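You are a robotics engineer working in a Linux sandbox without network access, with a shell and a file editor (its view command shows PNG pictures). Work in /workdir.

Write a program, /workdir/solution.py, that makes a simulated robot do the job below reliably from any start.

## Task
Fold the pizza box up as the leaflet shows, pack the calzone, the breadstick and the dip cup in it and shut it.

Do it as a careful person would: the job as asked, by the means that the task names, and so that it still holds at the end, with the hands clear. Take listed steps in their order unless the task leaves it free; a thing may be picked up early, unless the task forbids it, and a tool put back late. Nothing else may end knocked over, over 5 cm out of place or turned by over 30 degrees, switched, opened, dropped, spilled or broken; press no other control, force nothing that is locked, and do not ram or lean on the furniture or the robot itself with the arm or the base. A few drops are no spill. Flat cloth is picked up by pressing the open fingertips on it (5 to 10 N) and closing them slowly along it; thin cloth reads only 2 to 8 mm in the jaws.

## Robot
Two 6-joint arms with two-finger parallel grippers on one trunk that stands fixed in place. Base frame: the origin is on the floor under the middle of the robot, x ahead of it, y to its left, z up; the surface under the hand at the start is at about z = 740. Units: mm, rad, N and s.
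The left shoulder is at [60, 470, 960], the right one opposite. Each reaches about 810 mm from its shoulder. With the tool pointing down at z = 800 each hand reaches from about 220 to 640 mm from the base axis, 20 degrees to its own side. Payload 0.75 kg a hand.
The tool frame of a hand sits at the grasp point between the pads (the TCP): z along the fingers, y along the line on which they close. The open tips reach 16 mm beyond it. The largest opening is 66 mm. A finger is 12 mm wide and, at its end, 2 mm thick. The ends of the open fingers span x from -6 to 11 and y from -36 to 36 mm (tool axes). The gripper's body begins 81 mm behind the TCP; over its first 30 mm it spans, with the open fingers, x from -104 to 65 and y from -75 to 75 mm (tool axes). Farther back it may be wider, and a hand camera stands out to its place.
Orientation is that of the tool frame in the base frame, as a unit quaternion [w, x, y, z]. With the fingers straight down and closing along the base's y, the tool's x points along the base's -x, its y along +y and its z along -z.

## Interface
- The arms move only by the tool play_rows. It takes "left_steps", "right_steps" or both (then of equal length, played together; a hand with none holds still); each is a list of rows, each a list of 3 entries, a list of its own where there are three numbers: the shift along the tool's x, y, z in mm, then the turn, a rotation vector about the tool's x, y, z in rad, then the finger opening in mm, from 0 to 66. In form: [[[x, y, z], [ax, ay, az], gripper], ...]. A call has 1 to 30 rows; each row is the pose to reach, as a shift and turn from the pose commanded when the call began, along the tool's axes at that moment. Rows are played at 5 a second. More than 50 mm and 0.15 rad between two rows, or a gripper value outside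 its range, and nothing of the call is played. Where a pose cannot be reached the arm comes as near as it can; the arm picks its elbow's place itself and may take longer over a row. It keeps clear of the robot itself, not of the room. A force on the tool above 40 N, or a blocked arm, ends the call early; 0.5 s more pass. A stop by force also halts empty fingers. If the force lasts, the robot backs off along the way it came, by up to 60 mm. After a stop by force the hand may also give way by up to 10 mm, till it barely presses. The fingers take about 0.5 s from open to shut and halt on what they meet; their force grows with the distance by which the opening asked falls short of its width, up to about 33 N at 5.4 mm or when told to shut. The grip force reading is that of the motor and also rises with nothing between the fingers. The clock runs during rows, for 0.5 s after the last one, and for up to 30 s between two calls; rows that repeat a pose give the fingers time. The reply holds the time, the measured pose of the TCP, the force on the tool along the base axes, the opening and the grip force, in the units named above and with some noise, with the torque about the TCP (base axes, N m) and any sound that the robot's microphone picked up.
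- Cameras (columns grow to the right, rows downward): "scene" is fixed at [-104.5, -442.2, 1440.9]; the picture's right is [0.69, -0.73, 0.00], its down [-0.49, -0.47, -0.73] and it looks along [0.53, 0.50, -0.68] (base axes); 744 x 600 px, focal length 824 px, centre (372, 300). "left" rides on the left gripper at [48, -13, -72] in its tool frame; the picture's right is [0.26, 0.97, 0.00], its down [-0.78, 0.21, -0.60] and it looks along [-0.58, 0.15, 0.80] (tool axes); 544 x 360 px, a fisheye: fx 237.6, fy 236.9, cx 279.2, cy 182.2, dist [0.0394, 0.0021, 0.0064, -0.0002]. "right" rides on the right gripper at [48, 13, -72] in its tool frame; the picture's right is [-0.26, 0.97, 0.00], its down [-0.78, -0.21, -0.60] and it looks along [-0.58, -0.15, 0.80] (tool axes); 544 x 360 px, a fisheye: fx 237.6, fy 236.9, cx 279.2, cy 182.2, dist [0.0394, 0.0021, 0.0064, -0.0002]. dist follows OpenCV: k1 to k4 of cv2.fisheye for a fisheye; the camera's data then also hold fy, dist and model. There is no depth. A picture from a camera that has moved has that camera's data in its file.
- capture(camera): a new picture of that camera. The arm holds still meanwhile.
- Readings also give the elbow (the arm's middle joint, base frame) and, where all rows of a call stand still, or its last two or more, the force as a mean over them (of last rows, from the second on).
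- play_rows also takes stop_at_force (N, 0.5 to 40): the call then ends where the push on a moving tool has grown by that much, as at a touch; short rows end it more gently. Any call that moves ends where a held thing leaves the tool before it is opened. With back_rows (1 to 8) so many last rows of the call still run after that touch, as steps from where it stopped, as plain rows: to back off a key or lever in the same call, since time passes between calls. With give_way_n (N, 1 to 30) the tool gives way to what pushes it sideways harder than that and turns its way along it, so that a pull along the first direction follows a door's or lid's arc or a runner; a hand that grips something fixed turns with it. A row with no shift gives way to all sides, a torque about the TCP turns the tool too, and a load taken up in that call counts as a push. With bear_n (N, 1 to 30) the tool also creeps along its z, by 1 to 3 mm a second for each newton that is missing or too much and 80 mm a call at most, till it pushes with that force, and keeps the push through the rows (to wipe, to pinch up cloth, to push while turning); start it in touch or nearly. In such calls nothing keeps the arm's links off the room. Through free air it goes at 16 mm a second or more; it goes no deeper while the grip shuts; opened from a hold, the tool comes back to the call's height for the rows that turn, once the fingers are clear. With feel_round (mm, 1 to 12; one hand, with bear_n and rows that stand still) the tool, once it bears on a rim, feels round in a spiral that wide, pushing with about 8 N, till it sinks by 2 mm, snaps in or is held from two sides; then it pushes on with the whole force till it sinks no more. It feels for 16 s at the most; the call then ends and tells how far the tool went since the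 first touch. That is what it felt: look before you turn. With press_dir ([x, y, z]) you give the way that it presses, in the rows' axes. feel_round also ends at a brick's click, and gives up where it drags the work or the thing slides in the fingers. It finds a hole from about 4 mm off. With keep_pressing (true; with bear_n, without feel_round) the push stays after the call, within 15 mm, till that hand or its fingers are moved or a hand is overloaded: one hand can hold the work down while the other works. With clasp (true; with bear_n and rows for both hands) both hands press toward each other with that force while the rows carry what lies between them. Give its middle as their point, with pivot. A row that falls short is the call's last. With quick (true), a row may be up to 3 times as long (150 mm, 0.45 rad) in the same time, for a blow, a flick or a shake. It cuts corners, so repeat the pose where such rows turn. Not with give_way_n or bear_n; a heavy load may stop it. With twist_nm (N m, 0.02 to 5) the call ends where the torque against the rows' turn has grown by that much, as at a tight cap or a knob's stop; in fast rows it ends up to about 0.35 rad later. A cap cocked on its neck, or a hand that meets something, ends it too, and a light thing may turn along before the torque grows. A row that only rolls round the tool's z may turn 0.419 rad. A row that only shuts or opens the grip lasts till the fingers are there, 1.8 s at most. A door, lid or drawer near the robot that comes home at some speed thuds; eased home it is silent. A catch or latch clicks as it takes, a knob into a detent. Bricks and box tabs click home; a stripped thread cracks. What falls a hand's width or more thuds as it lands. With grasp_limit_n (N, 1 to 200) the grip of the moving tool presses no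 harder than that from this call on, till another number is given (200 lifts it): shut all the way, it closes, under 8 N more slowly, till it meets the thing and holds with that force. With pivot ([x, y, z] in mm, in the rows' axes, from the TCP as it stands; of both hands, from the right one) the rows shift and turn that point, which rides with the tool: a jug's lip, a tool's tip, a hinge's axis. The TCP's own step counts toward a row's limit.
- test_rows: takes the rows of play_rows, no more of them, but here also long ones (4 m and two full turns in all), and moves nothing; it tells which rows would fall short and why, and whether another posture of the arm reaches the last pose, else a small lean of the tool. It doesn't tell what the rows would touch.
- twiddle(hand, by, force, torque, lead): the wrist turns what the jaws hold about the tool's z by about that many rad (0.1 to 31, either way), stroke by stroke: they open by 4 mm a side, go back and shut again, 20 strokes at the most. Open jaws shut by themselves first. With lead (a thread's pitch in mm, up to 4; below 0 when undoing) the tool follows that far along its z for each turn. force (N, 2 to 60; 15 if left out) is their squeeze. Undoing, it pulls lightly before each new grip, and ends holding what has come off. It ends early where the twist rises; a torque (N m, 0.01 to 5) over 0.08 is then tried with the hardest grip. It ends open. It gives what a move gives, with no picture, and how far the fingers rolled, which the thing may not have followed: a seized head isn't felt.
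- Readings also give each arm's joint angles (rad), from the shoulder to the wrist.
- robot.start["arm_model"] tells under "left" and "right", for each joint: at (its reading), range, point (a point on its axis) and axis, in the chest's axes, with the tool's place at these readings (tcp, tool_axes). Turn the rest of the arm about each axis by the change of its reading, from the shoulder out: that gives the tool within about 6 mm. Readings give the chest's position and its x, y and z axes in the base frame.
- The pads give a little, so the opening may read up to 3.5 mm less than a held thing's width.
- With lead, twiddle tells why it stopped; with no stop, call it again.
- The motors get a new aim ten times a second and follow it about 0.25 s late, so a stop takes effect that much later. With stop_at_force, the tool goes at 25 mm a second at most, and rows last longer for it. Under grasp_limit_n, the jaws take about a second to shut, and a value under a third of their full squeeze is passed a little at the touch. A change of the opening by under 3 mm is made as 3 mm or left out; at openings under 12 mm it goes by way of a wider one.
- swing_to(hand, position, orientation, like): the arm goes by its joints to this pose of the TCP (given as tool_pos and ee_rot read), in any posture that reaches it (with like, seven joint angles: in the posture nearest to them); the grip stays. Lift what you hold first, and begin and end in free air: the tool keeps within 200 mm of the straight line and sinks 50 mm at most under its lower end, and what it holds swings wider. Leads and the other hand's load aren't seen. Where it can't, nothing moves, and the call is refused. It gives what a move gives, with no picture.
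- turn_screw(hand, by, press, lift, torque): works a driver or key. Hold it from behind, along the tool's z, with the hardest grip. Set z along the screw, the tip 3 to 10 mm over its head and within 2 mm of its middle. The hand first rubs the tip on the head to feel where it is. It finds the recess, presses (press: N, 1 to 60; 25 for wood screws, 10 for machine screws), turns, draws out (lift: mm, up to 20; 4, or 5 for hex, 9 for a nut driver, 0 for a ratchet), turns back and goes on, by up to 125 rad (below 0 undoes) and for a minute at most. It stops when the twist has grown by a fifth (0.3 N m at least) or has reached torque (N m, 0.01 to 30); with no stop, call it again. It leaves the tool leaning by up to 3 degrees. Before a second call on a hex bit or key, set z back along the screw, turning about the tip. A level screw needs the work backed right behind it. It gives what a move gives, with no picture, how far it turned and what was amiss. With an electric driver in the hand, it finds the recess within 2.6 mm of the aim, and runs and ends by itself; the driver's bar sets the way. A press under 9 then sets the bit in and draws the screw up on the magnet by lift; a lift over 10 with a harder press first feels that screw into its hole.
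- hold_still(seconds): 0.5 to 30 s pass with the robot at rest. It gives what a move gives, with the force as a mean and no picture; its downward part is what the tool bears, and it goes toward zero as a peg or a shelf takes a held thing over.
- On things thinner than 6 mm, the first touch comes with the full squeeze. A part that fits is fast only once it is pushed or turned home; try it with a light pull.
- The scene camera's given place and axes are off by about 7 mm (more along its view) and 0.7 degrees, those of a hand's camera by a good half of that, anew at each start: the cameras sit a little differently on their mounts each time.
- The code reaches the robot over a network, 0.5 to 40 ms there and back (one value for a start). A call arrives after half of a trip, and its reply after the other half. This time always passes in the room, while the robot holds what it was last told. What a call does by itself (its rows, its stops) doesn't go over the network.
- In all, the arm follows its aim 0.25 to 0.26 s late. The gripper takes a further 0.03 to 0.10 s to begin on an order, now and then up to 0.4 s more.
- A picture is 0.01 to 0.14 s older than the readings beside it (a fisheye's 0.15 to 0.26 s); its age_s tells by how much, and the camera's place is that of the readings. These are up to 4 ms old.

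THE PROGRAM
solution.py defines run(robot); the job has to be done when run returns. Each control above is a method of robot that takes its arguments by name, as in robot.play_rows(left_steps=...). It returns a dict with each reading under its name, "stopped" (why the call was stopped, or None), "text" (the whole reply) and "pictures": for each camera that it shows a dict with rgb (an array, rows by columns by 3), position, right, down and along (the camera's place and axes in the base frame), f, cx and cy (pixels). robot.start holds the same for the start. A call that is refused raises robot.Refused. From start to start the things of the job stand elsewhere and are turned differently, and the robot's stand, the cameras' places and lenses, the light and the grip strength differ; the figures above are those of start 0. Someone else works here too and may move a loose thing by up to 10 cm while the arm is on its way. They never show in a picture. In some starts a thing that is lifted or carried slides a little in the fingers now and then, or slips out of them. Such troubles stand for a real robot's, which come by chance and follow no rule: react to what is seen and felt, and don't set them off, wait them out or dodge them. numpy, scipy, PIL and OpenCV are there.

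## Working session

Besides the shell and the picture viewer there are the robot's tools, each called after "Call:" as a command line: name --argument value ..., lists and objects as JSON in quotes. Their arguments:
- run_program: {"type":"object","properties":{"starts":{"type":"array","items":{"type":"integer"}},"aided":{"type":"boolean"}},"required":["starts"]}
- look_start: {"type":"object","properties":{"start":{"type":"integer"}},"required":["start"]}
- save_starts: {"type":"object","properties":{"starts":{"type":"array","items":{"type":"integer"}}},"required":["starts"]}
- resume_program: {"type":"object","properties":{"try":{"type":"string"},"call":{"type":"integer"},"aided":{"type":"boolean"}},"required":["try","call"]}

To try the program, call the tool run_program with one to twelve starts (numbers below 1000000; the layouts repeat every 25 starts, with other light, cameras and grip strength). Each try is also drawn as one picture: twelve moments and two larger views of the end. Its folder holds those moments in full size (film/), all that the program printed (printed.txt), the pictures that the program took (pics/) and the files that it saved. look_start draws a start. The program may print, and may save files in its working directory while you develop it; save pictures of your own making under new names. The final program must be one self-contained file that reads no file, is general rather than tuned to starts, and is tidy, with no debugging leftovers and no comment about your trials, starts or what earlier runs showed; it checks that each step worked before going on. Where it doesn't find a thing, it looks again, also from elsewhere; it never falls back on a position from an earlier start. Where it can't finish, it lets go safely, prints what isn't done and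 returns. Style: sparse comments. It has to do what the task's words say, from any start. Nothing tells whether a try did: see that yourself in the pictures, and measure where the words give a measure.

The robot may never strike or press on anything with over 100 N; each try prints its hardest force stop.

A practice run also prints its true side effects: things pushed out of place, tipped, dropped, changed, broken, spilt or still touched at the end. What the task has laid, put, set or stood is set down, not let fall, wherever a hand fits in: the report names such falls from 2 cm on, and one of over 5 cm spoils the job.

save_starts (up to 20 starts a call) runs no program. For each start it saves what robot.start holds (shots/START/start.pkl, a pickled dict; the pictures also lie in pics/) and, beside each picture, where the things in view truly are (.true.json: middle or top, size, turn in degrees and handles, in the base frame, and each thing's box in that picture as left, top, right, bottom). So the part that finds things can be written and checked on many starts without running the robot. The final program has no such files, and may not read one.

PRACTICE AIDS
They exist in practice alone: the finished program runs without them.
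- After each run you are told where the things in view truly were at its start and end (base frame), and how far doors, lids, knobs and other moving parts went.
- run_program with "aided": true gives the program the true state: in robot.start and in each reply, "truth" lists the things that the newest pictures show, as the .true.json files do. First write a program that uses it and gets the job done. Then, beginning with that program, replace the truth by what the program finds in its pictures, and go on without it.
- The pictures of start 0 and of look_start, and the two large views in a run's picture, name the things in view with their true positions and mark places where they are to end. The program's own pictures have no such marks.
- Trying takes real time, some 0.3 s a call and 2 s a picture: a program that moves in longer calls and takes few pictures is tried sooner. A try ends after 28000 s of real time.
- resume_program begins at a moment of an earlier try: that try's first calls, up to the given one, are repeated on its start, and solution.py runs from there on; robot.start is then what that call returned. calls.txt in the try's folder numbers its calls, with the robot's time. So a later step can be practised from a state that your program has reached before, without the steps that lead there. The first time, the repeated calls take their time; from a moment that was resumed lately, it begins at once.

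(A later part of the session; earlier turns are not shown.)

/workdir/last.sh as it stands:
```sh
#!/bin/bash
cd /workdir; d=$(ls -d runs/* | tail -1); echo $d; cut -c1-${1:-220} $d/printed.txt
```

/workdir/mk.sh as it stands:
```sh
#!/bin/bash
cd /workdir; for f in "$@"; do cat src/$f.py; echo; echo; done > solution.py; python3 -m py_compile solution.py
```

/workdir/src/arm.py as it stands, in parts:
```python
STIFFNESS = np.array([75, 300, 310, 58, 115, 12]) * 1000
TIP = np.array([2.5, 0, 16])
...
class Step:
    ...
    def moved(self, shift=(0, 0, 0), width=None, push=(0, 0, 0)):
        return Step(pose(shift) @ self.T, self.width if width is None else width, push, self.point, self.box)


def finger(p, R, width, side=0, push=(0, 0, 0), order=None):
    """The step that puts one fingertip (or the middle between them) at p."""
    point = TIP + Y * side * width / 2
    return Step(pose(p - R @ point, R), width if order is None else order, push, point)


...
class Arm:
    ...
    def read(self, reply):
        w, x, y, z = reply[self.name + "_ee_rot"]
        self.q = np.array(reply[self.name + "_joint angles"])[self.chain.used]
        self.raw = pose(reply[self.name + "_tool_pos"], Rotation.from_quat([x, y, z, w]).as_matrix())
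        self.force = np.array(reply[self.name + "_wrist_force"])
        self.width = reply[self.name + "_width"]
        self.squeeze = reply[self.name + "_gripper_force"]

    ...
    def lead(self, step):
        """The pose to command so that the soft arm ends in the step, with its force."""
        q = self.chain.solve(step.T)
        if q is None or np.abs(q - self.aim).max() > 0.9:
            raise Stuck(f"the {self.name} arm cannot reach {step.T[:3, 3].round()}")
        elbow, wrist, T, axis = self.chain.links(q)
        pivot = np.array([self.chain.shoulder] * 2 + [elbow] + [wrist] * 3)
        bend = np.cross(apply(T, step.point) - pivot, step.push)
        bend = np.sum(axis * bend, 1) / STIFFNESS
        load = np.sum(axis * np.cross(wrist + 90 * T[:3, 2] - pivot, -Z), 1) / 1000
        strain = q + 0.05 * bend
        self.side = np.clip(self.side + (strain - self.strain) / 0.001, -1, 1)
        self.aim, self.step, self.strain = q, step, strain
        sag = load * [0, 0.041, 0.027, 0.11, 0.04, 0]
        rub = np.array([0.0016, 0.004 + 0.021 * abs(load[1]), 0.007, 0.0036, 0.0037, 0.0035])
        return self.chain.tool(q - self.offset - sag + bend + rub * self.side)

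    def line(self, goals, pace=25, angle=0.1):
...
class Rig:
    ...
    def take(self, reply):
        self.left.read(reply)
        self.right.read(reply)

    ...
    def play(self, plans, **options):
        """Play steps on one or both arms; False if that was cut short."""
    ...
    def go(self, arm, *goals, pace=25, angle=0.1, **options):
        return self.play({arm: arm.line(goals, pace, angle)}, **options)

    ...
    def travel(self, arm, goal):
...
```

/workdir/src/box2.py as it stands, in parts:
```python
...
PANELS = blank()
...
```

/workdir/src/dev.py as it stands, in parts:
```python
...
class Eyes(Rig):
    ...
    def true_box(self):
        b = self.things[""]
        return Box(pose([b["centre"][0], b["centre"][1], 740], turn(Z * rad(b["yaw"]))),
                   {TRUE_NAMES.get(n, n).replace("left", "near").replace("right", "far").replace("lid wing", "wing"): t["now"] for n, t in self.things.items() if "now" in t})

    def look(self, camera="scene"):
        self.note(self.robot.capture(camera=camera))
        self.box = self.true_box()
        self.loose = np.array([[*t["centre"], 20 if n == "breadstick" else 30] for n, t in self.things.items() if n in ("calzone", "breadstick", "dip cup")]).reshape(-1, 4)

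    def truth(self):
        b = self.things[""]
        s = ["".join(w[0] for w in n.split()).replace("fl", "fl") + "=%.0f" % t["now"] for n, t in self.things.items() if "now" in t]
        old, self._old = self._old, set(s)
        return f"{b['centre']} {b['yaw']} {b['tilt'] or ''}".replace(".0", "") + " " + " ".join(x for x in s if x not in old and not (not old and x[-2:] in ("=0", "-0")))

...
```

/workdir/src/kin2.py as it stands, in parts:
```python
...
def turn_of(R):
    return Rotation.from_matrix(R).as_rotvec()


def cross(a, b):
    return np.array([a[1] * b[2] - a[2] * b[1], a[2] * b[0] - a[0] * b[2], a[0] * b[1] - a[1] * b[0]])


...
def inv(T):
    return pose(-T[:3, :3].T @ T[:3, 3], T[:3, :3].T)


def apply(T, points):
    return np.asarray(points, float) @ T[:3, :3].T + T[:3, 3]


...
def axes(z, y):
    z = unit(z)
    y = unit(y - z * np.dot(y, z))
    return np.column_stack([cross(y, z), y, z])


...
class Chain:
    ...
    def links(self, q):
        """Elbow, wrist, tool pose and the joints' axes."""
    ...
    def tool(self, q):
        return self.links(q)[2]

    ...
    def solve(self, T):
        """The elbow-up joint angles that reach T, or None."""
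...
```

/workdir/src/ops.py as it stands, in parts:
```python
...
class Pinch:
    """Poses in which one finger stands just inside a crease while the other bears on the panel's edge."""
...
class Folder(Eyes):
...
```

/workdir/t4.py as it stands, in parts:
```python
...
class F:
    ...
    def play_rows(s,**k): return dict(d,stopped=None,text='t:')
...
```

```bash
cd /workdir; ./last.sh; ls runs/033_start0; ls runs/033_start0/film; cat runs/033_start0/calls.txt | cut -c1-150 | head -70; cat src/f1.py | head -120
```

```text
runs/033_start0
press l e [-0.  1.  0.] F [ 2. -2. 23.] w 64.3 0 [381, 185, 741] 1  
sq l e [-2.  1. -0.] F [-12.   8.  24.] w 61.8 9 [380, 185, 741] 1  
tilt l e [ 1.  1. -5.] F [-7.  3. 13.] w 40.8 0 [386, 186, 741] 2  ls=27 iw=-0
back l e [-1.  0.  0.] F [ 3. -6.  5.] w 64.0 0 [388, 185, 741] 2  
probe l e [-0.  1.  0.] F [-6.  2. 23.] w 45.6 13 [387, 185, 741] 1  
tilt l e [-4.  1.  2.] F [-14.   8.  28.] w 41.0 12 [387, 184, 741] 1  ls=81
back l e [-1. -1.  0.] F [ 3. -7.  4.] w 64.0 0 [390, 183, 741] 1  l=-0 ls=38
near side (0, 0, 1) l e [-0. -1. -0.] F [ 1. -1. -6.] w 64.0 0 [390, 183, 742] 1  
press l e [-0.  1. -0.] F [ 5. -2. 20.] w 64.3 1 [390, 183, 741] 1  
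sq l e [-3.  0. -0.] F [ 7. -3. 11.] w 53.2 8 [387, 183, 741] 1  
tilt l e [-16.   2. -18.] F [ 2. -1.  6.] w 0.0 16 [385, 183, 741] 1  
back l e [-1.  0. -0.] F [-8.  5. 15.] w 64.3 1 [384, 184, 741] 1  
probe l e [-3. -0. -0.] F [-0.  1.  9.] w 37.5 3 [386, 183, 741] 1  rs=-0
tilt l e [-10.   1. -12.] F [ 3. -2. 12.] w 0.0 26 [383, 184, 741] 2  
back l e [-1.  0. -0.] F [-8.  5. 14.] w 64.3 0 [382, 185, 742] 2  rs=0
far side (0, 0, -1) l e [-1.  1. -2.] F [ 2. -1. -5.] w 64.0 0 [382, 185, 742] 2  
hold r e [-2.  1. -1.] F [-1. -3. 24.] w 5.4 0 [383, 185, 741] 2  
ODD {'stopped in row 8 (left hand)': 'the force on the tool passed its limit at 45 N (the readings are from after the stop); the commanded pose is now the measured one'}
near side (10, 13) [-0.4 -0.2 -0.9] l e [0. 0. 0.] F [-0. -1.  4.] w 0.0 0 [383, 185, 741] 2  ls=10
end l e [ 2. -0.  4.] F [ 1. -2. -6.] w 0.8 0 [423, 182, 741] -3  ls=31 fw=-0
solution.py:12: RuntimeWarning: invalid value encountered in divide
  return v / np.linalg.norm(v)
solution.py:481: RuntimeWarning: invalid value encountered in subtract
  weight = np.exp((depth - depth.max()) / 0.5)
solution.py:483: RuntimeWarning: invalid value encountered in multiply
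  T[:3, 3] -= F[:3, 2] * (depth.max() + clear)
Traceback (most recent call last):
  File "solution.py", line 710, in run
    g.walls()
    ~~~~~~~^^
  File "solution.py", line 693, in walls
    self.sweep(L, name, 137, [(abs(a - 10) / 200, a) for a in (10, 40, 65)])
    ~~~~~~~~~~^^^^^^^^^^^^^^^^^^^^^^^^^^^^^^^^^^^^^^^^^^^^^^^^^^^^^^^^^^^^^^
  File "solution.py", line 617, in sweep
    way = self.plan(arm, ways, steps, f"fold the {name}", [name])
  File "solution.py", line 572, in plan
    raise Stuck(f"the {arm.name} arm finds no way to {what}")
<run_path>.Stuck: the left arm finds no way to fold the far side
calls.txt
film
film.png
pics
printed.txt
solution.py
00_30s.png
01_35s.png
02_42s.png
03_49s.png
04_54s.png
05_60s.png
06_74s.png
07_81s.png
08_86s.png
09_93s.png
10_111s.png
11_111s.png
1 0.1 s capture
2 0.8 s swing_to
3 7.4 s play_rows
4 8.2 s play_rows
5 8.9 s swing_to
6 13.5 s play_rows
7 14.7 s play_rows
8 16.6 s play_rows
9 19.9 s play_rows
10 21.7 s play_rows
11 21.7 s capture
12 22.7 s play_rows
13 23.6 s play_rows
14 24.8 s play_rows
15 26.5 s play_rows
16 27.9 s play_rows
17 29.6 s play_rows
18 29.7 s capture
19 35.0 s play_rows
20 35.1 s capture
21 35.9 s swing_to
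22 41.6 s play_rows
23 43.0 s play_rows
24 44.3 s play_rows
25 46.1 s play_rows
26 48.6 s play_rows
27 49.9 s play_rows
28 52.2 s play_rows
29 54.0 s play_rows
30 56.1 s play_rows
31 57.4 s play_rows
32 59.7 s play_rows
33 61.7 s play_rows
34 61.7 s capture
35 66.3 s play_rows
36 67.6 s play_rows
37 69.0 s play_rows
38 70.7 s play_rows
39 73.8 s play_rows
40 74.5 s play_rows
41 76.8 s play_rows
42 78.6 s play_rows
43 80.8 s play_rows
44 82.0 s play_rows
45 84.5 s play_rows
46 86.5 s play_rows
47 86.5 s capture
48 87.3 s swing_to
49 93.1 s play_rows
50 94.2 s play_rows
51 96.2 s play_rows
52 103.7 s play_rows
53 105.1 s play_rows
54 107.1 s play_rows
55 110.7 s play_rows
56 110.8 s capture
class Pinch:
    def __init__(self, g, h, hinge, out, side, lean=0, depth=4):
        B = g.box()
        self.g, self.h, self.side = g, h, side
        self.out = B[:3, :3] @ np.array([*out, 0.])
        self.foot = apply(B, [*hinge, 2.]) - depth * self.out
        self.lean = turn(self.out * rad(lean))

    def step(self, phi, w, press=0, z=0, order=None, share=0, shove=0, twist=0):
        R = turn(Z * rad(twist)) @ turn(np.cross(self.out, Z) * rad(phi)) @ self.lean @ axes(-Z, -self.side * self.out)
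        s = finger(self.foot + Z * z, R, w, self.side, -Z * press - self.out * shove, order)
        s.point = s.point - Y * self.side * w * share
        return s

    def rebase(self):
        h = self.h
        self.foot[:2] = apply(h.at, TIP + Y * self.side * h.width / 2)[:2]


def fold(g, h, hinge, out, span, side, last=45, lean=0, press=22, force=13, tilt=50, V=0):
    show = g.show if V else lambda *a: None
    p = Pinch(g, h, hinge, out, side, lean); S = p.step
    w0 = span + 11
    low = -deg(3.4 / w0)
    g.swing(h, S(low, w0, z=90))
    g.go(h, [S(low, w0, z=15), S(low, w0, z=5)])
    g.go(h, [S(low, w0, share=0.5), S(low, w0, 16, share=0.5)], pace=10); show(h, 'press')
    g.play({h: [S(low, span + 5, 16, order=0, share=0.5)] * 4 + [S(low, span + 5, press, order=0, share=0.15, shove=4)] * 2}, grasp_limit_n=6); show(h, 'sq')
    rest = 0
    for stage in range(7):
        w = h.width
        done = w < 14
        phi = last if done else tilt
        g.go(h, [S(6, w, press, order=0, shove=4), S(phi, w, press, order=0, shove=4)], angle=0.12, grasp_limit_n=force); show(h, 'tilt')
        if done: break
        if h.width < 14: print("slipped"); break
        p.rebase()
        rest = 0.6 * (rest + phi - 16)
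        guess = span * np.cos(rad(rest)) + 2
        g.go(h, [S(phi, h.width, 12, order=0), S(phi, w0, 12), S(phi, w0, 12), S(0, w0, 12), S(0, guess + 2, 16), S(0, guess, press)], angle=0.12); show(h, 'back')
        g.grip(h, guess - 14, 4); show(h, 'probe')
        if h.width < guess - 11:
            g.play({h: [S(0, w, 14, order=0) for w in np.linspace(h.width, 4, 4)]}); show(h, 'slide')
        p.rebase()
    g.show(h, f'stages {stage + 1}')
    p.rebase()
    g.go(h, [S(phi, w, 12, order=0), S(phi / 2, 14, 12), S(0, 40, 12), S(0, 40, 0), S(0, 40, z=80)]); g.snap(h.name)


def leaning(toward, tilt):
    """Tool axes with the wrist leaning toward a horizontal direction and the jaws level."""
    d = unit([toward[0], toward[1], 0])
    return axes(-Z * np.cos(rad(tilt)) - d * np.sin(rad(tilt)), np.cross(d, Z))


def corner(p, R, width, toward, push=(0, 0, 0)):
    point = TIP + X * 6 * np.clip(R[:, 0] @ toward * 8, -1, 1)
    return Step(pose(p - R @ point, R), width, push, point)


def hold(g, h, spot, R, w=10, press=20):
    p = apply(g.box(), [*spot, 2.])
    g.swing(h, corner(p + 90 * Z, R, w, -Z))
    g.go(h, [corner(p + 10 * Z, R, w, -Z)])
    g.go(h, [corner(p, R, w, -Z), corner(p, R, w, -Z, -Z * press)], pace=5); g.show(h, 'hold')


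def unhold(g, h, up=90):
    s = h.step
    g.go(h, [Step(s.T, s.width, point=s.point), Step(pose(Z * up) @ s.T, s.width, point=s.point)])


def flatten(g, h, hinge, out, side, top=166, r=42):
    B = g.box()
    out = B[:3, :3] @ np.array([*out, 0.]); hinge = apply(B, [*hinge, 1.5])
    R = axes(-Z, side * np.cross(out, Z))
    def S(a, f=0):
        n = out * np.sin(rad(a)) - Z * np.cos(rad(a))
        return corner(hinge + r * (out * np.cos(rad(a)) + Z * np.sin(rad(a))) + 1.5 * n, R, 30, -out, -n * f)
    s = S(42)
    g.swing(h, Step(pose(Z * 60) @ s.T, 30))
    g.go(h, [s, S(70), S(90, 2), S(110, 4), S(top, 6)], pace=12); g.show(h, top)
    g.go(h, [S(120, 3), S(95), S(65), Step(pose(Z * 50) @ S(65).T, 30)], pace=15); g.snap(h.name); g.show(h, 'end')


def ear(g, h, sx, sy, R, top, r=45, z=12):
    B = g.box()
    hinge = np.array([sx * 86.5, sy * 88.2, z])
    def S(a, f=0, up=0):
        d = np.array([-sx * np.sin(rad(a)), sy * np.cos(rad(a)), 0]); n = np.array([sx * np.cos(rad(a)), sy * np.sin(rad(a)), 0])
        return finger(apply(B, hinge + r * d + 8 * n + Z * up), R, 0, 0, -B[:3, :3] @ n * f)
    g.swing(h, S(-20, up=75))
    g.go(h, [S(-20), S(0), S(20, 1), S(45, 1.5), S(70, 2), S(90, 2), S(110, 2.5), S(130, 3), S(top, 3)], pace=12); g.show(h, top)
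    g.go(h, [S(120, 1), S(90), S(60), S(60, up=75)], pace=20); g.snap(h.name); g.show(h, 'end')


def drag(g, h, spot, to):
    R = g.box()[:3, :3] @ axes(-Z, X)
    p = apply(g.box(), [*spot, 2.]); d = np.r_[np.array(to) - g.box()[:2, 3], 0]
    g.swing(h, finger(p + 80 * Z, R, 60))
    g.go(h, [finger(p + 8 * Z, R, 60), finger(p, R, 60), finger(p, R, 60, 0, -10 * Z), finger(p + d, R, 60, 0, -10 * Z + 3 * unit(d))], pace=15); g.show(h, 'drag')
    unhold(g, h)


def nudge(g, h, hinge, out, span, side, tilt, lean):
    p = Pinch(g, h, hinge, out, side, lean); S = p.step
    p.foot[2] += 6 * abs(np.sin(rad(lean)))
    w0 = span + 11
    low = -deg(3.4 / w0)
    g.swing(h, S(low, w0, z=90))
    g.go(h, [S(low, w0, z=15), S(low, w0, z=5)])
    g.go(h, [S(low, w0, share=0.5), S(low, w0, 16, share=0.5)], pace=10)
    g.play({h: [S(low, span + 5, 16, order=0, share=0.5)] * 4 + [S(low, span + 5, 22, order=0, share=0.15, shove=4)] * 2}, grasp_limit_n=6); g.show(h, 'sq')
    w = h.width
    g.go(h, [S(6, w, 22, order=0, shove=4), S(tilt, w, 22, order=0, shove=4)], angle=0.12, grasp_limit_n=13); g.show(h, 'tilt')
    g.go(h, [S(tilt, h.width, 12, order=0), S(tilt, 66, 12), S(tilt, 66, 12), S(0, 66, 12), S(0, 66), S(0, 66, z=90)], angle=0.12); g.show(h, 'up')


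def roll(g, h):
    B = g.box()
```

View /workdir/start0/pics/000_scene.png

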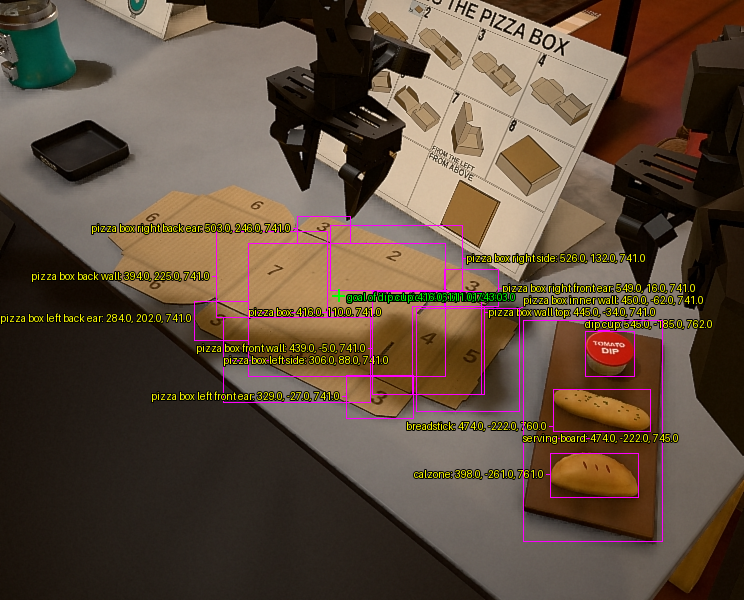

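```bash
cd /workdir; cat > src/e15.py <<'EOF'
def run(robot):
    g = Folder(robot); L, R = g.left, g.right
    g.look(); g.truth()
    arm = L
    for name, side in (("far side", -1), ("near side", 1)):
      for variant in (0, 1):
        for low in (-1, -2.5, -4, -5.5):
            span = PANELS[name].span + 8
            wide = span + 5
            at = Pinch(g.box, name, 0, 0, side).step
            x0 = g.box.place[0, 3]
            g.travel(arm, at(low, wide, z=25))
            g.go(arm, at(low, wide, z=15), at(low, wide, z=5))
            g.go(arm, at(low, wide, share=0.4), at(low, wide, 14, share=0.4), pace=10)
            s = f"{name} v{variant} {low}: z {apply(arm.at, at(low, wide).point)[2]:.1f} F{arm.force.round()}"
            g.play({arm: [at(low, span - 1, 18 if variant == 0 else 14, order=0, share=0.3, shove=5 if variant == 0 else 0)] * 6}, grasp_limit_n=7)
            s += f" | w{arm.width} F{arm.force.round()}"
            w = arm.width
            g.go(arm, at(6, w - 1, 18, order=0, shove=5), at(14, w - 1, 18, order=0, shove=5), angle=0.12, grasp_limit_n=14)
            s += f" | w{arm.width} F{arm.force.round()} a{g.true_box().angles[name]:.0f}"
            g.play({arm: [at(14, arm.width + 4, 12)]})
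            g.go(arm, at(0, wide, 12), at(0, wide), at(0, wide, z=25), angle=0.12)
            g.box = g.true_box()
            print(s, f"dx {g.box.place[0, 3] - x0:.0f}")
EOF
./mk.sh kin2 arm box2 dev ops e15
```

```text
(no output)
```

Call:
resume_program --try "runs/030_start0" --call 19 --aided true

```text
start 0: the program crashed; ended at 124 s after 64 calls; force stops 1, the hardest at 40 N; side effects: none; picture: runs/034_start0/film.png
truly, at the start (base frame, mm): pizza box middle [416.0, 110.0, 741.0], turned 11.0 degrees; calzone middle [398.0, -261.0, 761.0], turned -55.0 degrees; pizza box inside top [416.0, 111.0, 743.0], turned 11.0 degrees; breadstick middle [474.0, -222.0, 760.0], turned -68.0 degrees; dip cup middle [545.0, -185.0, 762.0], turned -52.0 degrees; pizza box left side middle [306.0, 88.0, 741.0], turned to 0.0 degrees (shut 90.0, open 0.0); pizza box left front ear middle [329.0, -27.0, 741.0], turned to -0.0 degrees (shut 90.0, open 0.0); pizza box front wall middle [439.0, -5.0, 741.0], turned to -0.0 degrees (shut 90.0, open 0.0); pizza box wall top middle [445.0, -34.0, 741.0], turned to -0.0 degrees (shut 90.0, open 0.0); serving board middle [474.0, -222.0, 745.0], turned -62.0 degrees; pizza box left back ear middle [284.0, 202.0, 741.0], turned to 0.0 degrees (shut 90.0, open 0.0); pizza box inner wall middle [450.0, -62.0, 741.0], turned to 0.0 degrees (shut 90.0, open 0.0); pizza box back wall middle [394.0, 225.0, 741.0], turned to -0.0 degrees (shut 90.0, open 0.0); pizza box right side middle [526.0, 132.0, 741.0], turned to 0.0 degrees (shut 90.0, open 0.0); pizza box right front ear middle [549.0, 16.0, 741.0], turned to -0.0 degrees (shut 90.0, open 0.0); pizza box right back ear middle [503.0, 246.0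, 741.0], turned to 0.0 degrees (shut 90.0, open 0.0)
truly, at the end (base frame, mm): pizza box middle [282.0, 175.0, 742.0], turned 5.0 degrees; calzone middle [398.0, -261.0, 761.0], turned -55.0 degrees; pizza box inside top [282.0, 176.0, 743.0], turned 5.0 degrees; breadstick middle [474.0, -222.0, 760.0], turned -68.0 degrees; dip cup middle [545.0, -185.0, 762.0], turned -52.0 degrees; pizza box left side middle [170.0, 165.0, 742.0], turned to 0.0 degrees (shut 90.0, open 0.0); pizza box front wall middle [292.0, 58.0, 742.0], turned to 0.1 degrees (shut 90.0, open 0.0); pizza box left front ear middle [180.0, 48.0, 742.0], turned to 0.0 degrees (shut 90.0, open 0.0); pizza box wall top middle [294.0, 29.0, 742.0], turned to 0.1 degrees (shut 90.0, open 0.0); pizza box back wall middle [272.0, 291.0, 742.0], turned to -0.0 degrees (shut 90.0, open 0.0); pizza box left back ear middle [161.0, 282.0, 742.0], turned to 0.0 degrees (shut 90.0, open 0.0); pizza box right side middle [394.0, 184.0, 743.0], turned to 3.0 degrees (shut 90.0, open 0.0); pizza box inner wall middle [296.0, 1.0, 742.0], turned to -0.0 degrees (shut 90.0, open 0.0); pizza box right front ear middle [403.0, 67.0, 743.0], turned to 0.3 degrees (shut 90.0, open 0.0); pizza box right back ear middle [384.0, 300.0, 743.0], turned to 0.3 degrees (shut 90.0, open 0.0); pizza box lid middle [263.0, 403.0, 741.0], turned to 0.0 degrees (shut 90.0, open 0.0)
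truly, parts that move: pizza box left side turns from 90 (shut) to 0 (open) degrees: 0 at the start, 0 to 0 on the way, 0 at the end; pizza box left front ear turns from 90 (shut) to 0 (open) degrees: -0 at the start, -0 to 0.1 on the way, 0 at the end; pizza box front wall turns from 90 (shut) to 0 (open) degrees: -0 at the start, -0 to 0.2 on the way, 0.1 at the end; pizza box wall top turns from 90 (shut) to 0 (open) degrees: -0 at the start, -0 to 0.2 on the way, 0.1 at the end; pizza box left back ear turns from 90 (shut) to 0 (open) degrees: 0 at the start, 0 to 0 on the way, 0 at the end; pizza box inner wall turns from 90 (shut) to 0 (open) degrees: 0 at the start, 0 to 0 on the way, -0 at the end; pizza box back wall turns from 90 (shut) to 0 (open) degrees: -0 at the start, -0 to -0 on the way, -0 at the end; pizza box right side turns from 90 (shut) to 0 (open) degrees: 0 at the start, 0 to 19.6 on the way, 3 at the end
far side v0 -1: z 741.4 F[ 3. -2. 20.] | w55.9 F[12. -4. 10.] | w32.7 F[ 1.  0. 13.] a1 dx -3
far side v0 -2.5: z 741.3 F[-0. -0. 19.] | w56.4 F[14. -5. 10.] | w42.1 F[2. 2. 8.] a1 dx -11
far side v0 -4: z 742.5 F[ 1. -2. 20.] | w47.8 F[10. -3.  9.] | w19.7 F[ 2. -1. 12.] a0 dx -16
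far side v0 -5.5: z 744.1 F[-6.  4. 21.] | w47.5 F[12. -3.  9.] | w0.0 F[ 3. -1.  5.] a0 dx -18
far side v1 -1: z 741.3 F[-1.  0. 18.] | w56.4 F[ 6. -5.  6.] | w32.4 F[ 4. -2. 12.] a4 dx -9
far side v1 -2.5: z 741.5 F[ 1. -0. 19.] | w55.1 F[ 5. -4.  8.] | w48.1 F[ 9. -4. 11.] a20 dx -11
far side v1 -4: z 742.8 F[-1.  0. 21.] | w45.6 F[ 6. -4.  4.] | w40.5 F[ 8. -2. 15.] a19 dx -13
ODD {'stopped in row 4 (left hand)': 'the force on the tool passed its limit at 40 N (the readings are from after the stop); the commanded pose is now the measured one'}
far side v1 -5.5: z 744.2 F[-5.  3. 22.] | w38.6 F[ 9. -5.  7.] | w31.6 F[-4.  4.  3.] a1 dx -18
ODD {'left hand out of reach, approached as far as the arm can': "row 10 (row 10: the arm would meet the robot's body; short by 14.0 mm and 0.0 rad)"}
ODD {'left hand out of reach, approached as far as the arm can': "row 1 (row 1: the arm would meet the robot's body; short by 18.0 mm and 0.035 rad)"}
ODD {'left hand out of reach, approached as far as the arm can': "row 1 (row 1: the arm would meet the robot's body; short by 18.0 mm and 0.035 rad)"}
Traceback (most recent call last):
  File "solution.py", line 717, in run
    g.travel(arm, at(low, wide, z=25))
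    ~~~~~~~~^^^^^^^^^^^^^^^^^^^^^^^^^^
  File "solution.py", line 375, in travel
    raise Stuck(f"the {arm.name} arm is held up on its way")
<run_path>.Stuck: the left arm is held up on its way
```

```bash
cd /workdir; cat > src/e16.py <<'EOF'
def run(robot):
    import pickle
    g = Folder(robot); L, R = g.left, g.right
    g.look(); g.truth()
    arm = L
    log = []
    for spot, tilt in (((70, 0), 0), ((-70, 40), 0)):
        p = apply(g.box.place, [*spot, 3])
        s = finger(p, axes(-Z, X), 6)
        g.travel(arm, s.moved(Z * 40))
        g.go(arm, s.moved(Z * 6), pace=5)
        arm.side[:] = 0
        out = []
        for f in list(range(-6, 30, 3)) + list(range(30, -12, -3)):
            st = s.moved(Z * 0, push=-Z * f)
            q = arm.chain.solve(st.T)
            elbow, wrist, T, axis = arm.chain.links(q)
            pivot = np.array([arm.chain.shoulder] * 2 + [elbow] + [wrist] * 3)
            bend = np.sum(axis * np.cross(apply(T, st.point) - pivot, st.push), 1) / STIFFNESS
            load = np.sum(axis * np.cross(wrist + 90 * T[:3, 2] - pivot, -Z), 1) / 1000
            sag = load * [0, 0.041, 0.027, 0.11, 0.04, 0]
            qc = q - arm.offset - sag + bend
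            C = arm.chain.tool(qc)
            D = inv(arm.command) @ C
            r = robot.play_rows(left_steps=[[D[:3, 3].tolist(), turn_of(D[:3, :3]).tolist(), 6]] * 3)
            arm.command = C
            g.take(r)
            log.append((spot, f, qc, arm.q.copy(), arm.force.copy(), apply(arm.at, TIP), load))
            out.append(f"{f}:{apply(arm.at, TIP)[2] - 743:.1f}/{arm.force[2]:.0f}")
        print(" ".join(out))
        arm.strain = arm.aim = arm.q + arm.offset
        g.go(arm, s.moved(Z * 40))
    pickle.dump(log, open("log.pkl", "wb"))
EOF
./mk.sh kin2 arm box2 dev ops e16
```

```text
(no output)
```

Call:
resume_program --try "runs/030_start0" --call 19 --aided true

```text
start 0: the program ran to its end; ended at 109 s after 60 calls; force stops 0; side effects: none; picture: runs/035_start0/film.png
truly, at the start (base frame, mm): pizza box middle [416.0, 110.0, 741.0], turned 11.0 degrees; calzone middle [398.0, -261.0, 761.0], turned -55.0 degrees; pizza box inside top [416.0, 111.0, 743.0], turned 11.0 degrees; breadstick middle [474.0, -222.0, 760.0], turned -68.0 degrees; dip cup middle [545.0, -185.0, 762.0], turned -52.0 degrees; pizza box left side middle [306.0, 88.0, 741.0], turned to 0.0 degrees (shut 90.0, open 0.0); pizza box left front ear middle [329.0, -27.0, 741.0], turned to -0.0 degrees (shut 90.0, open 0.0); pizza box front wall middle [439.0, -5.0, 741.0], turned to -0.0 degrees (shut 90.0, open 0.0); pizza box wall top middle [445.0, -34.0, 741.0], turned to -0.0 degrees (shut 90.0, open 0.0); serving board middle [474.0, -222.0, 745.0], turned -62.0 degrees; pizza box left back ear middle [284.0, 202.0, 741.0], turned to 0.0 degrees (shut 90.0, open 0.0); pizza box inner wall middle [450.0, -62.0, 741.0], turned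 to 0.0 degrees (shut 90.0, open 0.0); pizza box back wall middle [394.0, 225.0, 741.0], turned to -0.0 degrees (shut 90.0, open 0.0); pizza box right side middle [526.0, 132.0, 741.0], turned to 0.0 degrees (shut 90.0, open 0.0); pizza box right front ear middle [549.0, 16.0, 741.0], turned to -0.0 degrees (shut 90.0, open 0.0); pizza box right back ear middle [503.0, 246.0, 741.0], turned to 0.0 degrees (shut 90.0, open 0.0)
truly, at the end (base frame, mm): pizza box middle [380.0, 186.0, 742.0], turned 1.0 degrees; calzone middle [398.0, -261.0, 761.0], turned -55.0 degrees; pizza box inside top [380.0, 187.0, 743.0], turned 1.0 degrees; breadstick middle [474.0, -222.0, 760.0], turned -68.0 degrees; dip cup middle [545.0, -185.0, 762.0], turned -52.0 degrees; pizza box left side middle [268.0, 183.0, 742.0], turned to 0.0 degrees (shut 90.0, open 0.0); pizza box left back ear middle [266.0, 300.0, 742.0], turned to 0.0 degrees (shut 90.0, open 0.0); pizza box back wall middle [378.0, 303.0, 741.0], turned to -0.0 degrees (shut 90.0, open 0.0); pizza box left front ear middle [271.0, 66.0, 742.0], turned to 0.0 degrees (shut 90.0, open 0.0); pizza box front wall middle [383.0, 68.0, 741.0], turned to -0.0 degrees (shut 90.0, open 0.0); pizza box right side middle [493.0, 188.0, 742.0], turned to 0.0 degrees (shut 90.0, open 0.0); pizza box right back ear middle [490.0, 305.0, 742.0], turned to 0.0 degrees (shut 90.0, open 0.0); pizza box wall top middle [384.0, 40.0, 742.0], turned to 0.2 degrees (shut 90.0, open 0.0); pizza box left lid wing middle [273.0, 416.0, 742.0], turned to 0.1 degrees (shut 90.0, open 0.0); pizza box lid middle [375.0, 415.0, 741.0], turned to -0.0 degrees (shut 90.0, open 0.0); pizza box inner wall middle [384.0, 11.0, 742.0], turned to 0.0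 degrees (shut 90.0, open 0.0)
truly, parts that move: pizza box left side turns from 90 (shut) to 0 (open) degrees: 0 at the start, 0 to 0 on the way, 0 at the end; pizza box left front ear turns from 90 (shut) to 0 (open) degrees: -0 at the start, -0 to -0 on the way, 0 at the end; pizza box front wall turns from 90 (shut) to 0 (open) degrees: -0 at the start, -0 to -0 on the way, -0 at the end; pizza box wall top turns from 90 (shut) to 0 (open) degrees: -0 at the start, -0 to 0.2 on the way, 0.2 at the end; pizza box left back ear turns from 90 (shut) to 0 (open) degrees: 0 at the start, 0 to 0 on the way, 0 at the end; pizza box inner wall turns from 90 (shut) to 0 (open) degrees: 0 at the start, 0 to 0 on the way, 0 at the end; pizza box back wall turns from 90 (shut) to 0 (open) degrees: -0 at the start, -0 to -0 on the way, -0 at the end; pizza box right side turns from 90 (shut) to 0 (open) degrees: 0 at the start, 0 to 0 on the way, 0 at the end
-6:6.0/-0 -3:5.9/1 0:5.7/2 3:4.9/2 6:1.5/2 9:-1.3/2 12:-1.4/7 15:-1.4/10 18:-1.5/13 21:-1.5/16 24:-1.6/18 27:-1.6/21 30:-1.6/22 27:-1.6/22 24:-1.5/17 21:-1.5/17 18:-1.4/12 15:-1.4/9 12:-1.3/8 9:-1.3/5 6:-1.2/3 3:-1.2/-0 0:-1.0/-2 -3:-0.7/-3 -6:-0.4/-3 -9:1.1/-5
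-6:6.2/3 -3:5.9/4 0:3.4/2 3:3.0/3 6:1.3/2 9:0.6/3 12:-1.1/6 15:-1.1/7 18:-1.1/10 21:-1.2/14 24:-1.2/16 27:-1.2/16 30:-1.2/23 27:-1.2/20 24:-1.2/17 21:-1.2/15 18:-1.1/11 15:-1.1/11 12:-1.1/6 9:-1.1/3 6:-1.0/0 3:-1.0/-2 0:-0.9/-1 -3:-0.8/-2 -6:-0.6/-4 -9:-0.3/-6
```

```bash
cd /workdir; python3 - <<'EOF'
import pickle, numpy as np
np.set_printoptions(suppress=True, precision=1, linewidth=200)
log=pickle.load(open('runs/035_start0/log.pkl','rb'))
for spot,f,qc,q,F,p,load in log[:27]:
    print(f, ((qc-q)*1000), (q-log[0][3])*1000, F, p, load[1:3].round(2)*100)
EOF
sed -n 1,139p src/motion1.py | grep -n -i "rub\|sag\|fric" | head -20; ls runs/00[3-9]*/ | head -60
```

```text
-6 [ -2.2 -18.2 -11.    2.8  -5.7  -6. ] [0. 0. 0. 0. 0. 0.] [-4.2  3.1 -0.3] [451.9 184.8 749. ] [48. 24.]
-3 [ -2.2 -13.3  -6.7   0.9  -0.7  -1. ] [ 0.  0. -2.  2. -5. -5.] [-3.1  3.   1.4] [452.8 183.8 748.9] [48. 24.]
0 [-2.2 -9.5 -4.4 -1.   1.2  1. ] [ 0.  1. -2.  4. -7. -7.] [ 0.3 -1.1  2.2] [453.1 183.5 748.7] [48. 24.]
3 [-2.2 -4.7 -5.1 -0.9  4.2  1. ] [  0.   1.   1.   4. -10.  -7.] [0.2 0.2 2.5] [452.3 184.  747.9] [48. 24.]
6 [-2.2 -5.9 -4.8 -0.8  4.2  1. ] [  0.   7.   3.   4. -10.  -7.] [ 0.1 -1.2  2. ] [451.1 185.  744.5] [48. 24.]
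9 [-2.2 -8.  -2.5 -0.8  4.1  1. ] [  0.  14.   3.   4. -10.  -7.] [-0.5  0.7  2.3] [449.8 185.9 741.7] [48. 24.]
12 [-2.2 -3.2 -0.3 -0.7  4.1  1. ] [  0.  14.   3.   4. -10.  -7.] [0.8 0.8 7.4] [449.8 185.9 741.6] [48. 24.]
15 [-2.2  1.6  2.  -0.6  3.   1. ] [ 0. 14.  3.  4. -9. -7.] [-2.4  0.7 10.5] [449.8 185.9 741.6] [48. 24.]
18 [-2.2  6.5  4.3  1.5  4.   1. ] [  0.  14.   3.   2. -10.  -7.] [-2.8  2.3 13. ] [449.8 186.  741.5] [48. 24.]
21 [-2.2 11.3  6.6  1.6  4.   1. ] [  0.  14.   3.   2. -10.  -7.] [ 3.6 -2.9 16. ] [449.9 186.  741.5] [48. 24.]
24 [-2.2 16.1  8.9 -0.3  3.9  1. ] [  0.  14.   3.   4. -10.  -7.] [ 1.3 -0.2 17.8] [449.8 185.9 741.4] [48. 24.]
27 [-2.2 21.  11.2 -0.3  3.9  3. ] [  0.  14.   3.   4. -10.  -9.] [-0.5 -0.7 21.1] [449.9 185.9 741.4] [48. 24.]
30 [-2.2 25.8 13.5 -0.2  3.8  3. ] [  0.  14.   3.   4. -10.  -9.] [-2.1 -0.2 22.1] [449.8 186.  741.4] [48. 24.]
27 [-2.2 21.  11.2 -0.3  2.9  3. ] [ 0. 14.  3.  4. -9. -9.] [ 0.4 -0.7 21.5] [449.8 186.  741.4] [48. 24.]
24 [-2.2 15.1 11.9 -0.3 -3.1  5. ] [  0.  15.   0.   4.  -3. -11.] [-3.2  2.1 16.8] [449.6 186.  741.5] [48. 24.]
21 [-2.2 10.3  9.6  3.6 -1.   1. ] [ 0. 15.  0.  0. -5. -7.] [ 4.  -2.6 17. ] [449.8 186.  741.5] [48. 24.]
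18 [-2.2  5.5  7.3  3.5 -3.  -1. ] [ 0. 15.  0.  0. -3. -5.] [-2.6  2.5 11.7] [449.7 186.  741.6] [48. 24.]
15 [-2.2  0.6  7.   3.4 -3.  -1. ] [ 0. 15. -2.  0. -3. -5.] [-1.2  0.4  9.3] [449.7 186.  741.6] [48. 24.]
12 [-2.2 -4.2  4.7  3.3 -2.9 -1. ] [ 0. 15. -2.  0. -3. -5.] [-1.6  1.1  7.6] [449.7 186.  741.7] [48. 24.]
9 [-2.2 -9.   2.5  3.2 -2.9 -1. ] [ 0. 15. -2.  0. -3. -5.] [ 0.1 -0.2  4.6] [449.7 186.  741.7] [48. 24.]
6 [ -2.2 -13.9  -1.8   3.2  -2.8   1. ] [ 0. 15.  0.  0. -3. -7.] [ 2.  -0.8  2.7] [449.7 186.  741.8] [48. 24.]
3 [ -2.2 -18.7  -4.1  -0.9  -2.8   5. ] [  0.  15.   0.   4.  -3. -11.] [ 1.8 -1.9 -0.4] [449.7 185.8 741.8] [48. 24.]
0 [ -2.2 -23.5  -4.4   3.   -0.8  -2. ] [ 0. 15. -2.  0. -5. -4.] [ 4.3 -1.9 -2. ] [450.4 185.9 742. ] [48. 24.]
-3 [ -2.2 -28.3  -6.7   2.9  -5.7  -2. ] [ 0. 15. -2.  0.  0. -4.] [-3.7  1.3 -2.6] [449.7 186.2 742.3] [48. 24.]
-6 [ -2.2 -32.2  -9.    2.8  -3.7  -2. ] [ 0. 14. -2.  0. -2. -4.] [-0.2  0.1 -3.4] [450.4 185.8 742.6] [48. 24.]
-9 [ -2.2 -35.   -9.3   2.8  -0.7  -2. ] [ 0. 12. -4.  0. -5. -4.] [ 6.8 -4.6 -4.7] [451.9 184.7 744.1] [48. 24.]
-6 [-2.  -4.3 -7.3  4.9 -6.2 -7.8] [ 150. -304.  610.   -2. -312.  152.] [-4.2  4.   2.6] [311.8 222.  749.2] [35. 17.]
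42:        sag = load * [0, 0.041, 0.027, 0.11, 0.04, 0]
43:        rub = np.array([0.0016, 0.004 + 0.021 * abs(load[1]), 0.007, 0.0036, 0.0037, 0.0035])
44:        self.qc = q - self.offset - sag + rub * self.side
runs/003_start0/:
calls.txt
film
film.png
pics
printed.txt
solution.py

runs/004_start0/:
calls.txt
film
film.png
pics
printed.txt
solution.py

runs/005_start0/:
calls.txt
film
film.png
pics
printed.txt
solution.py

runs/006_start0/:
calls.txt
film
film.png
log.pkl
pics
printed.txt
solution.py

runs/006_start17/:
calls.txt
film
film.png
log.pkl
pics
printed.txt
solution.py

runs/006_start18/:
calls.txt
film
film.png
log.pkl
pics
printed.txt
solution.py

runs/007_start0/:
calls.txt
film
film.png
pics
printed.txt
solution.py

runs/008_start0/:
```

```bash
cd /workdir
python3 - <<'EOF'
s=open('src/arm.py').read()
s=s.replace("""        return self.chain.tool(q - self.offset - sag + bend + rub * self.side)
""","""        rub *= np.where(self.side * bend < 0, np.maximum(0, 1 - np.abs(bend) / rub), 1)
        return self.chain.tool(q - self.offset - sag + bend + rub * self.side)
""")
open('src/arm.py','w').write(s)
s=open('src/e15.py').read()
s=s.replace("(-1, -2.5, -4, -5.5)","(-0.5, -2, -3.5)").replace("18 if variant == 0 else 14","18").replace("at(6, w - 1, 18, order=0, shove=5), at(14, w - 1, 18, order=0, shove=5)","at(6, w - 1, 18, order=0, shove=5 - 5 * variant), at(11, w - 1, 18, order=0, shove=5 - 5 * variant)").replace("at(14, arm","at(11, arm")
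open('src/e15.py','w').write(s)
EOF
./mk.sh kin2 arm box2 dev ops e15
```

```text
(no output)
```

Call:
resume_program --try "runs/030_start0" --call 19 --aided true

```text
start 0: the program ran to its end; ended at 156 s after 87 calls; force stops 0; side effects: none; picture: runs/036_start0/film.png
truly, at the start (base frame, mm): pizza box middle [416.0, 110.0, 741.0], turned 11.0 degrees; calzone middle [398.0, -261.0, 761.0], turned -55.0 degrees; pizza box inside top [416.0, 111.0, 743.0], turned 11.0 degrees; breadstick middle [474.0, -222.0, 760.0], turned -68.0 degrees; dip cup middle [545.0, -185.0, 762.0], turned -52.0 degrees; pizza box left side middle [306.0, 88.0, 741.0], turned to 0.0 degrees (shut 90.0, open 0.0); pizza box left front ear middle [329.0, -27.0, 741.0], turned to -0.0 degrees (shut 90.0, open 0.0); pizza box front wall middle [439.0, -5.0, 741.0], turned to -0.0 degrees (shut 90.0, open 0.0); pizza box wall top middle [445.0, -34.0, 741.0], turned to -0.0 degrees (shut 90.0, open 0.0); serving board middle [474.0, -222.0, 745.0], turned -62.0 degrees; pizza box left back ear middle [284.0, 202.0, 741.0], turned to 0.0 degrees (shut 90.0, open 0.0); pizza box inner wall middle [450.0, -62.0, 741.0], turned to 0.0 degrees (shut 90.0, open 0.0); pizza box back wall middle [394.0, 225.0, 741.0], turned to -0.0 degrees (shut 90.0, open 0.0); pizza box right side middle [526.0, 132.0, 741.0], turned to 0.0 degrees (shut 90.0, open 0.0); pizza box right front ear middle [549.0, 16.0, 741.0], turned to -0.0 degrees (shut 90.0, open 0.0); pizza box right back ear middle [503.0, 246.0, 741.0], turned to 0.0 degrees (shut 90.0, open 0.0)
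truly, at the end (base frame, mm): pizza box middle [384.0, 177.0, 742.0], turned 3.0 degrees; calzone middle [398.0, -261.0, 761.0], turned -55.0 degrees; pizza box inside top [384.0, 179.0, 743.0], turned 3.0 degrees; breadstick middle [474.0, -222.0, 760.0], turned -68.0 degrees; dip cup middle [545.0, -185.0, 762.0], turned -52.0 degrees; pizza box left side middle [272.0, 171.0, 743.0], turned to 2.5 degrees (shut 90.0, open 0.0); pizza box left front ear middle [278.0, 54.0, 743.0], turned to 0.1 degrees (shut 90.0, open 0.0); pizza box left back ear middle [266.0, 288.0, 743.0], turned to 0.1 degrees (shut 90.0, open 0.0); pizza box front wall middle [390.0, 60.0, 742.0], turned to 0.1 degrees (shut 90.0, open 0.0); pizza box back wall middle [378.0, 294.0, 742.0], turned to -0.0 degrees (shut 90.0, open 0.0); pizza box wall top middle [391.0, 31.0, 742.0], turned to 0.1 degrees (shut 90.0, open 0.0); pizza box inner wall middle [393.0, 3.0, 742.0], turned to -0.0 degrees (shut 90.0, open 0.0); pizza box right side middle [496.0, 183.0, 742.0], turned to 0.4 degrees (shut 90.0, open 0.0); pizza box left lid wing middle [270.0, 404.0, 742.0], turned to 0.1 degrees (shut 90.0, open 0.0); pizza box right front ear middle [502.0, 66.0, 742.0], turned to 0.0 degrees (shut 90.0, open 0.0); pizza box right back ear middle [489.0, 300.0, 742.0], turned to 0.1 degrees (shut 90.0, open 0.0)
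truly, parts that move: pizza box left side turns from 90 (shut) to 0 (open) degrees: 0 at the start, 0 to 18 on the way, 2.5 at the end; pizza box left front ear turns from 90 (shut) to 0 (open) degrees: -0 at the start, -0 to 0.1 on the way, 0.1 at the end; pizza box front wall turns from 90 (shut) to 0 (open) degrees: -0 at the start, -0 to 0.1 on the way, 0.1 at the end; pizza box wall top turns from 90 (shut) to 0 (open) degrees: -0 at the start, -0 to 0.2 on the way, 0.1 at the end; pizza box left back ear turns from 90 (shut) to 0 (open) degrees: 0 at the start, 0 to 0.1 on the way, 0.1 at the end; pizza box inner wall turns from 90 (shut) to 0 (open) degrees: 0 at the start, 0 to 0 on the way, -0 at the end; pizza box back wall turns from 90 (shut) to 0 (open) degrees: -0 at the start, -0 to 0.1 on the way, -0 at the end; pizza box right side turns from 90 (shut) to 0 (open) degrees: 0 at the start, 0 to 15.3 on the way, 0.4 at the end
far side v0 -0.5: z 741.4 F[ 4. -2. 21.] | w56.7 F[ 8. -2. 17.] | w54.5 F[11. -5. 14.] a12 dx -2
far side v0 -2: z 741.4 F[-2.  1. 20.] | w57.5 F[12. -4. 16.] | w56.7 F[ 9. -3. 16.] a15 dx -1
far side v0 -3.5: z 741.7 F[-2.  0. 21.] | w55.1 F[14. -5. 12.] | w47.8 F[10. -3. 15.] a13 dx -11
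far side v1 -0.5: z 741.3 F[ 2. -0. 20.] | w55.1 F[ 3. -1. 16.] | w40.2 F[-2.  1. 17.] a0 dx -3
far side v1 -2: z 741.3 F[ 4. -2. 20.] | w55.4 F[ 6. -4. 18.] | w54.8 F[ 5. -3. 17.] a15 dx -2
far side v1 -3.5: z 741.8 F[-5.  3. 19.] | w50.2 F[ 5. -2. 16.] | w48.3 F[10. -7. 12.] a15 dx -8
ODD {'left hand out of reach, approached as far as the arm can': "row 1 (row 1: the arm would meet the robot's body; short by 5.0 mm and 0.0 rad)"}
ODD {'left hand out of reach, approached as far as the arm can': "row 1 (row 1: the arm would meet the robot's body; short by 16.0 mm and 0.017 rad)"}
ODD {'left hand out of reach, approached as far as the arm can': "row 2 (row 2: the arm would meet the robot's body; short by 9.0 mm and 0.052 rad)"}
near side v0 -0.5: z 749.4 F[-0. -1.  3.] | w45.1 F[ 2. -2.  3.] | w6.2 F[-3.  3. 10.] a0 dx 20
near side v0 -2: z 741.5 F[-1.  1. 22.] | w61.3 F[-9.  6. 22.] | w60.2 F[-10.   5.  22.] a16 dx 1
near side v0 -3.5: z 742.8 F[ 0.  1. 26.] | w57.5 F[-11.   5.  31.] | w53.2 F[-13.   8.  27.] a16 dx 4
near side v1 -0.5: z 741.6 F[ 0. -1. 22.] | w61.8 F[-4.  4. 21.] | w34.6 F[ 5. -1. 15.] a2 dx 1
near side v1 -2: z 741.7 F[-0.  0. 21.] | w61.8 F[-4.  6. 23.] | w60.8 F[-3.  4. 22.] a18 dx 1
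near side v1 -3.5: z 742.6 F[-0.  3. 20.] | w55.1 F[-7.  4. 26.] | w52.9 F[-9.  9. 26.] a18 dx 3
```

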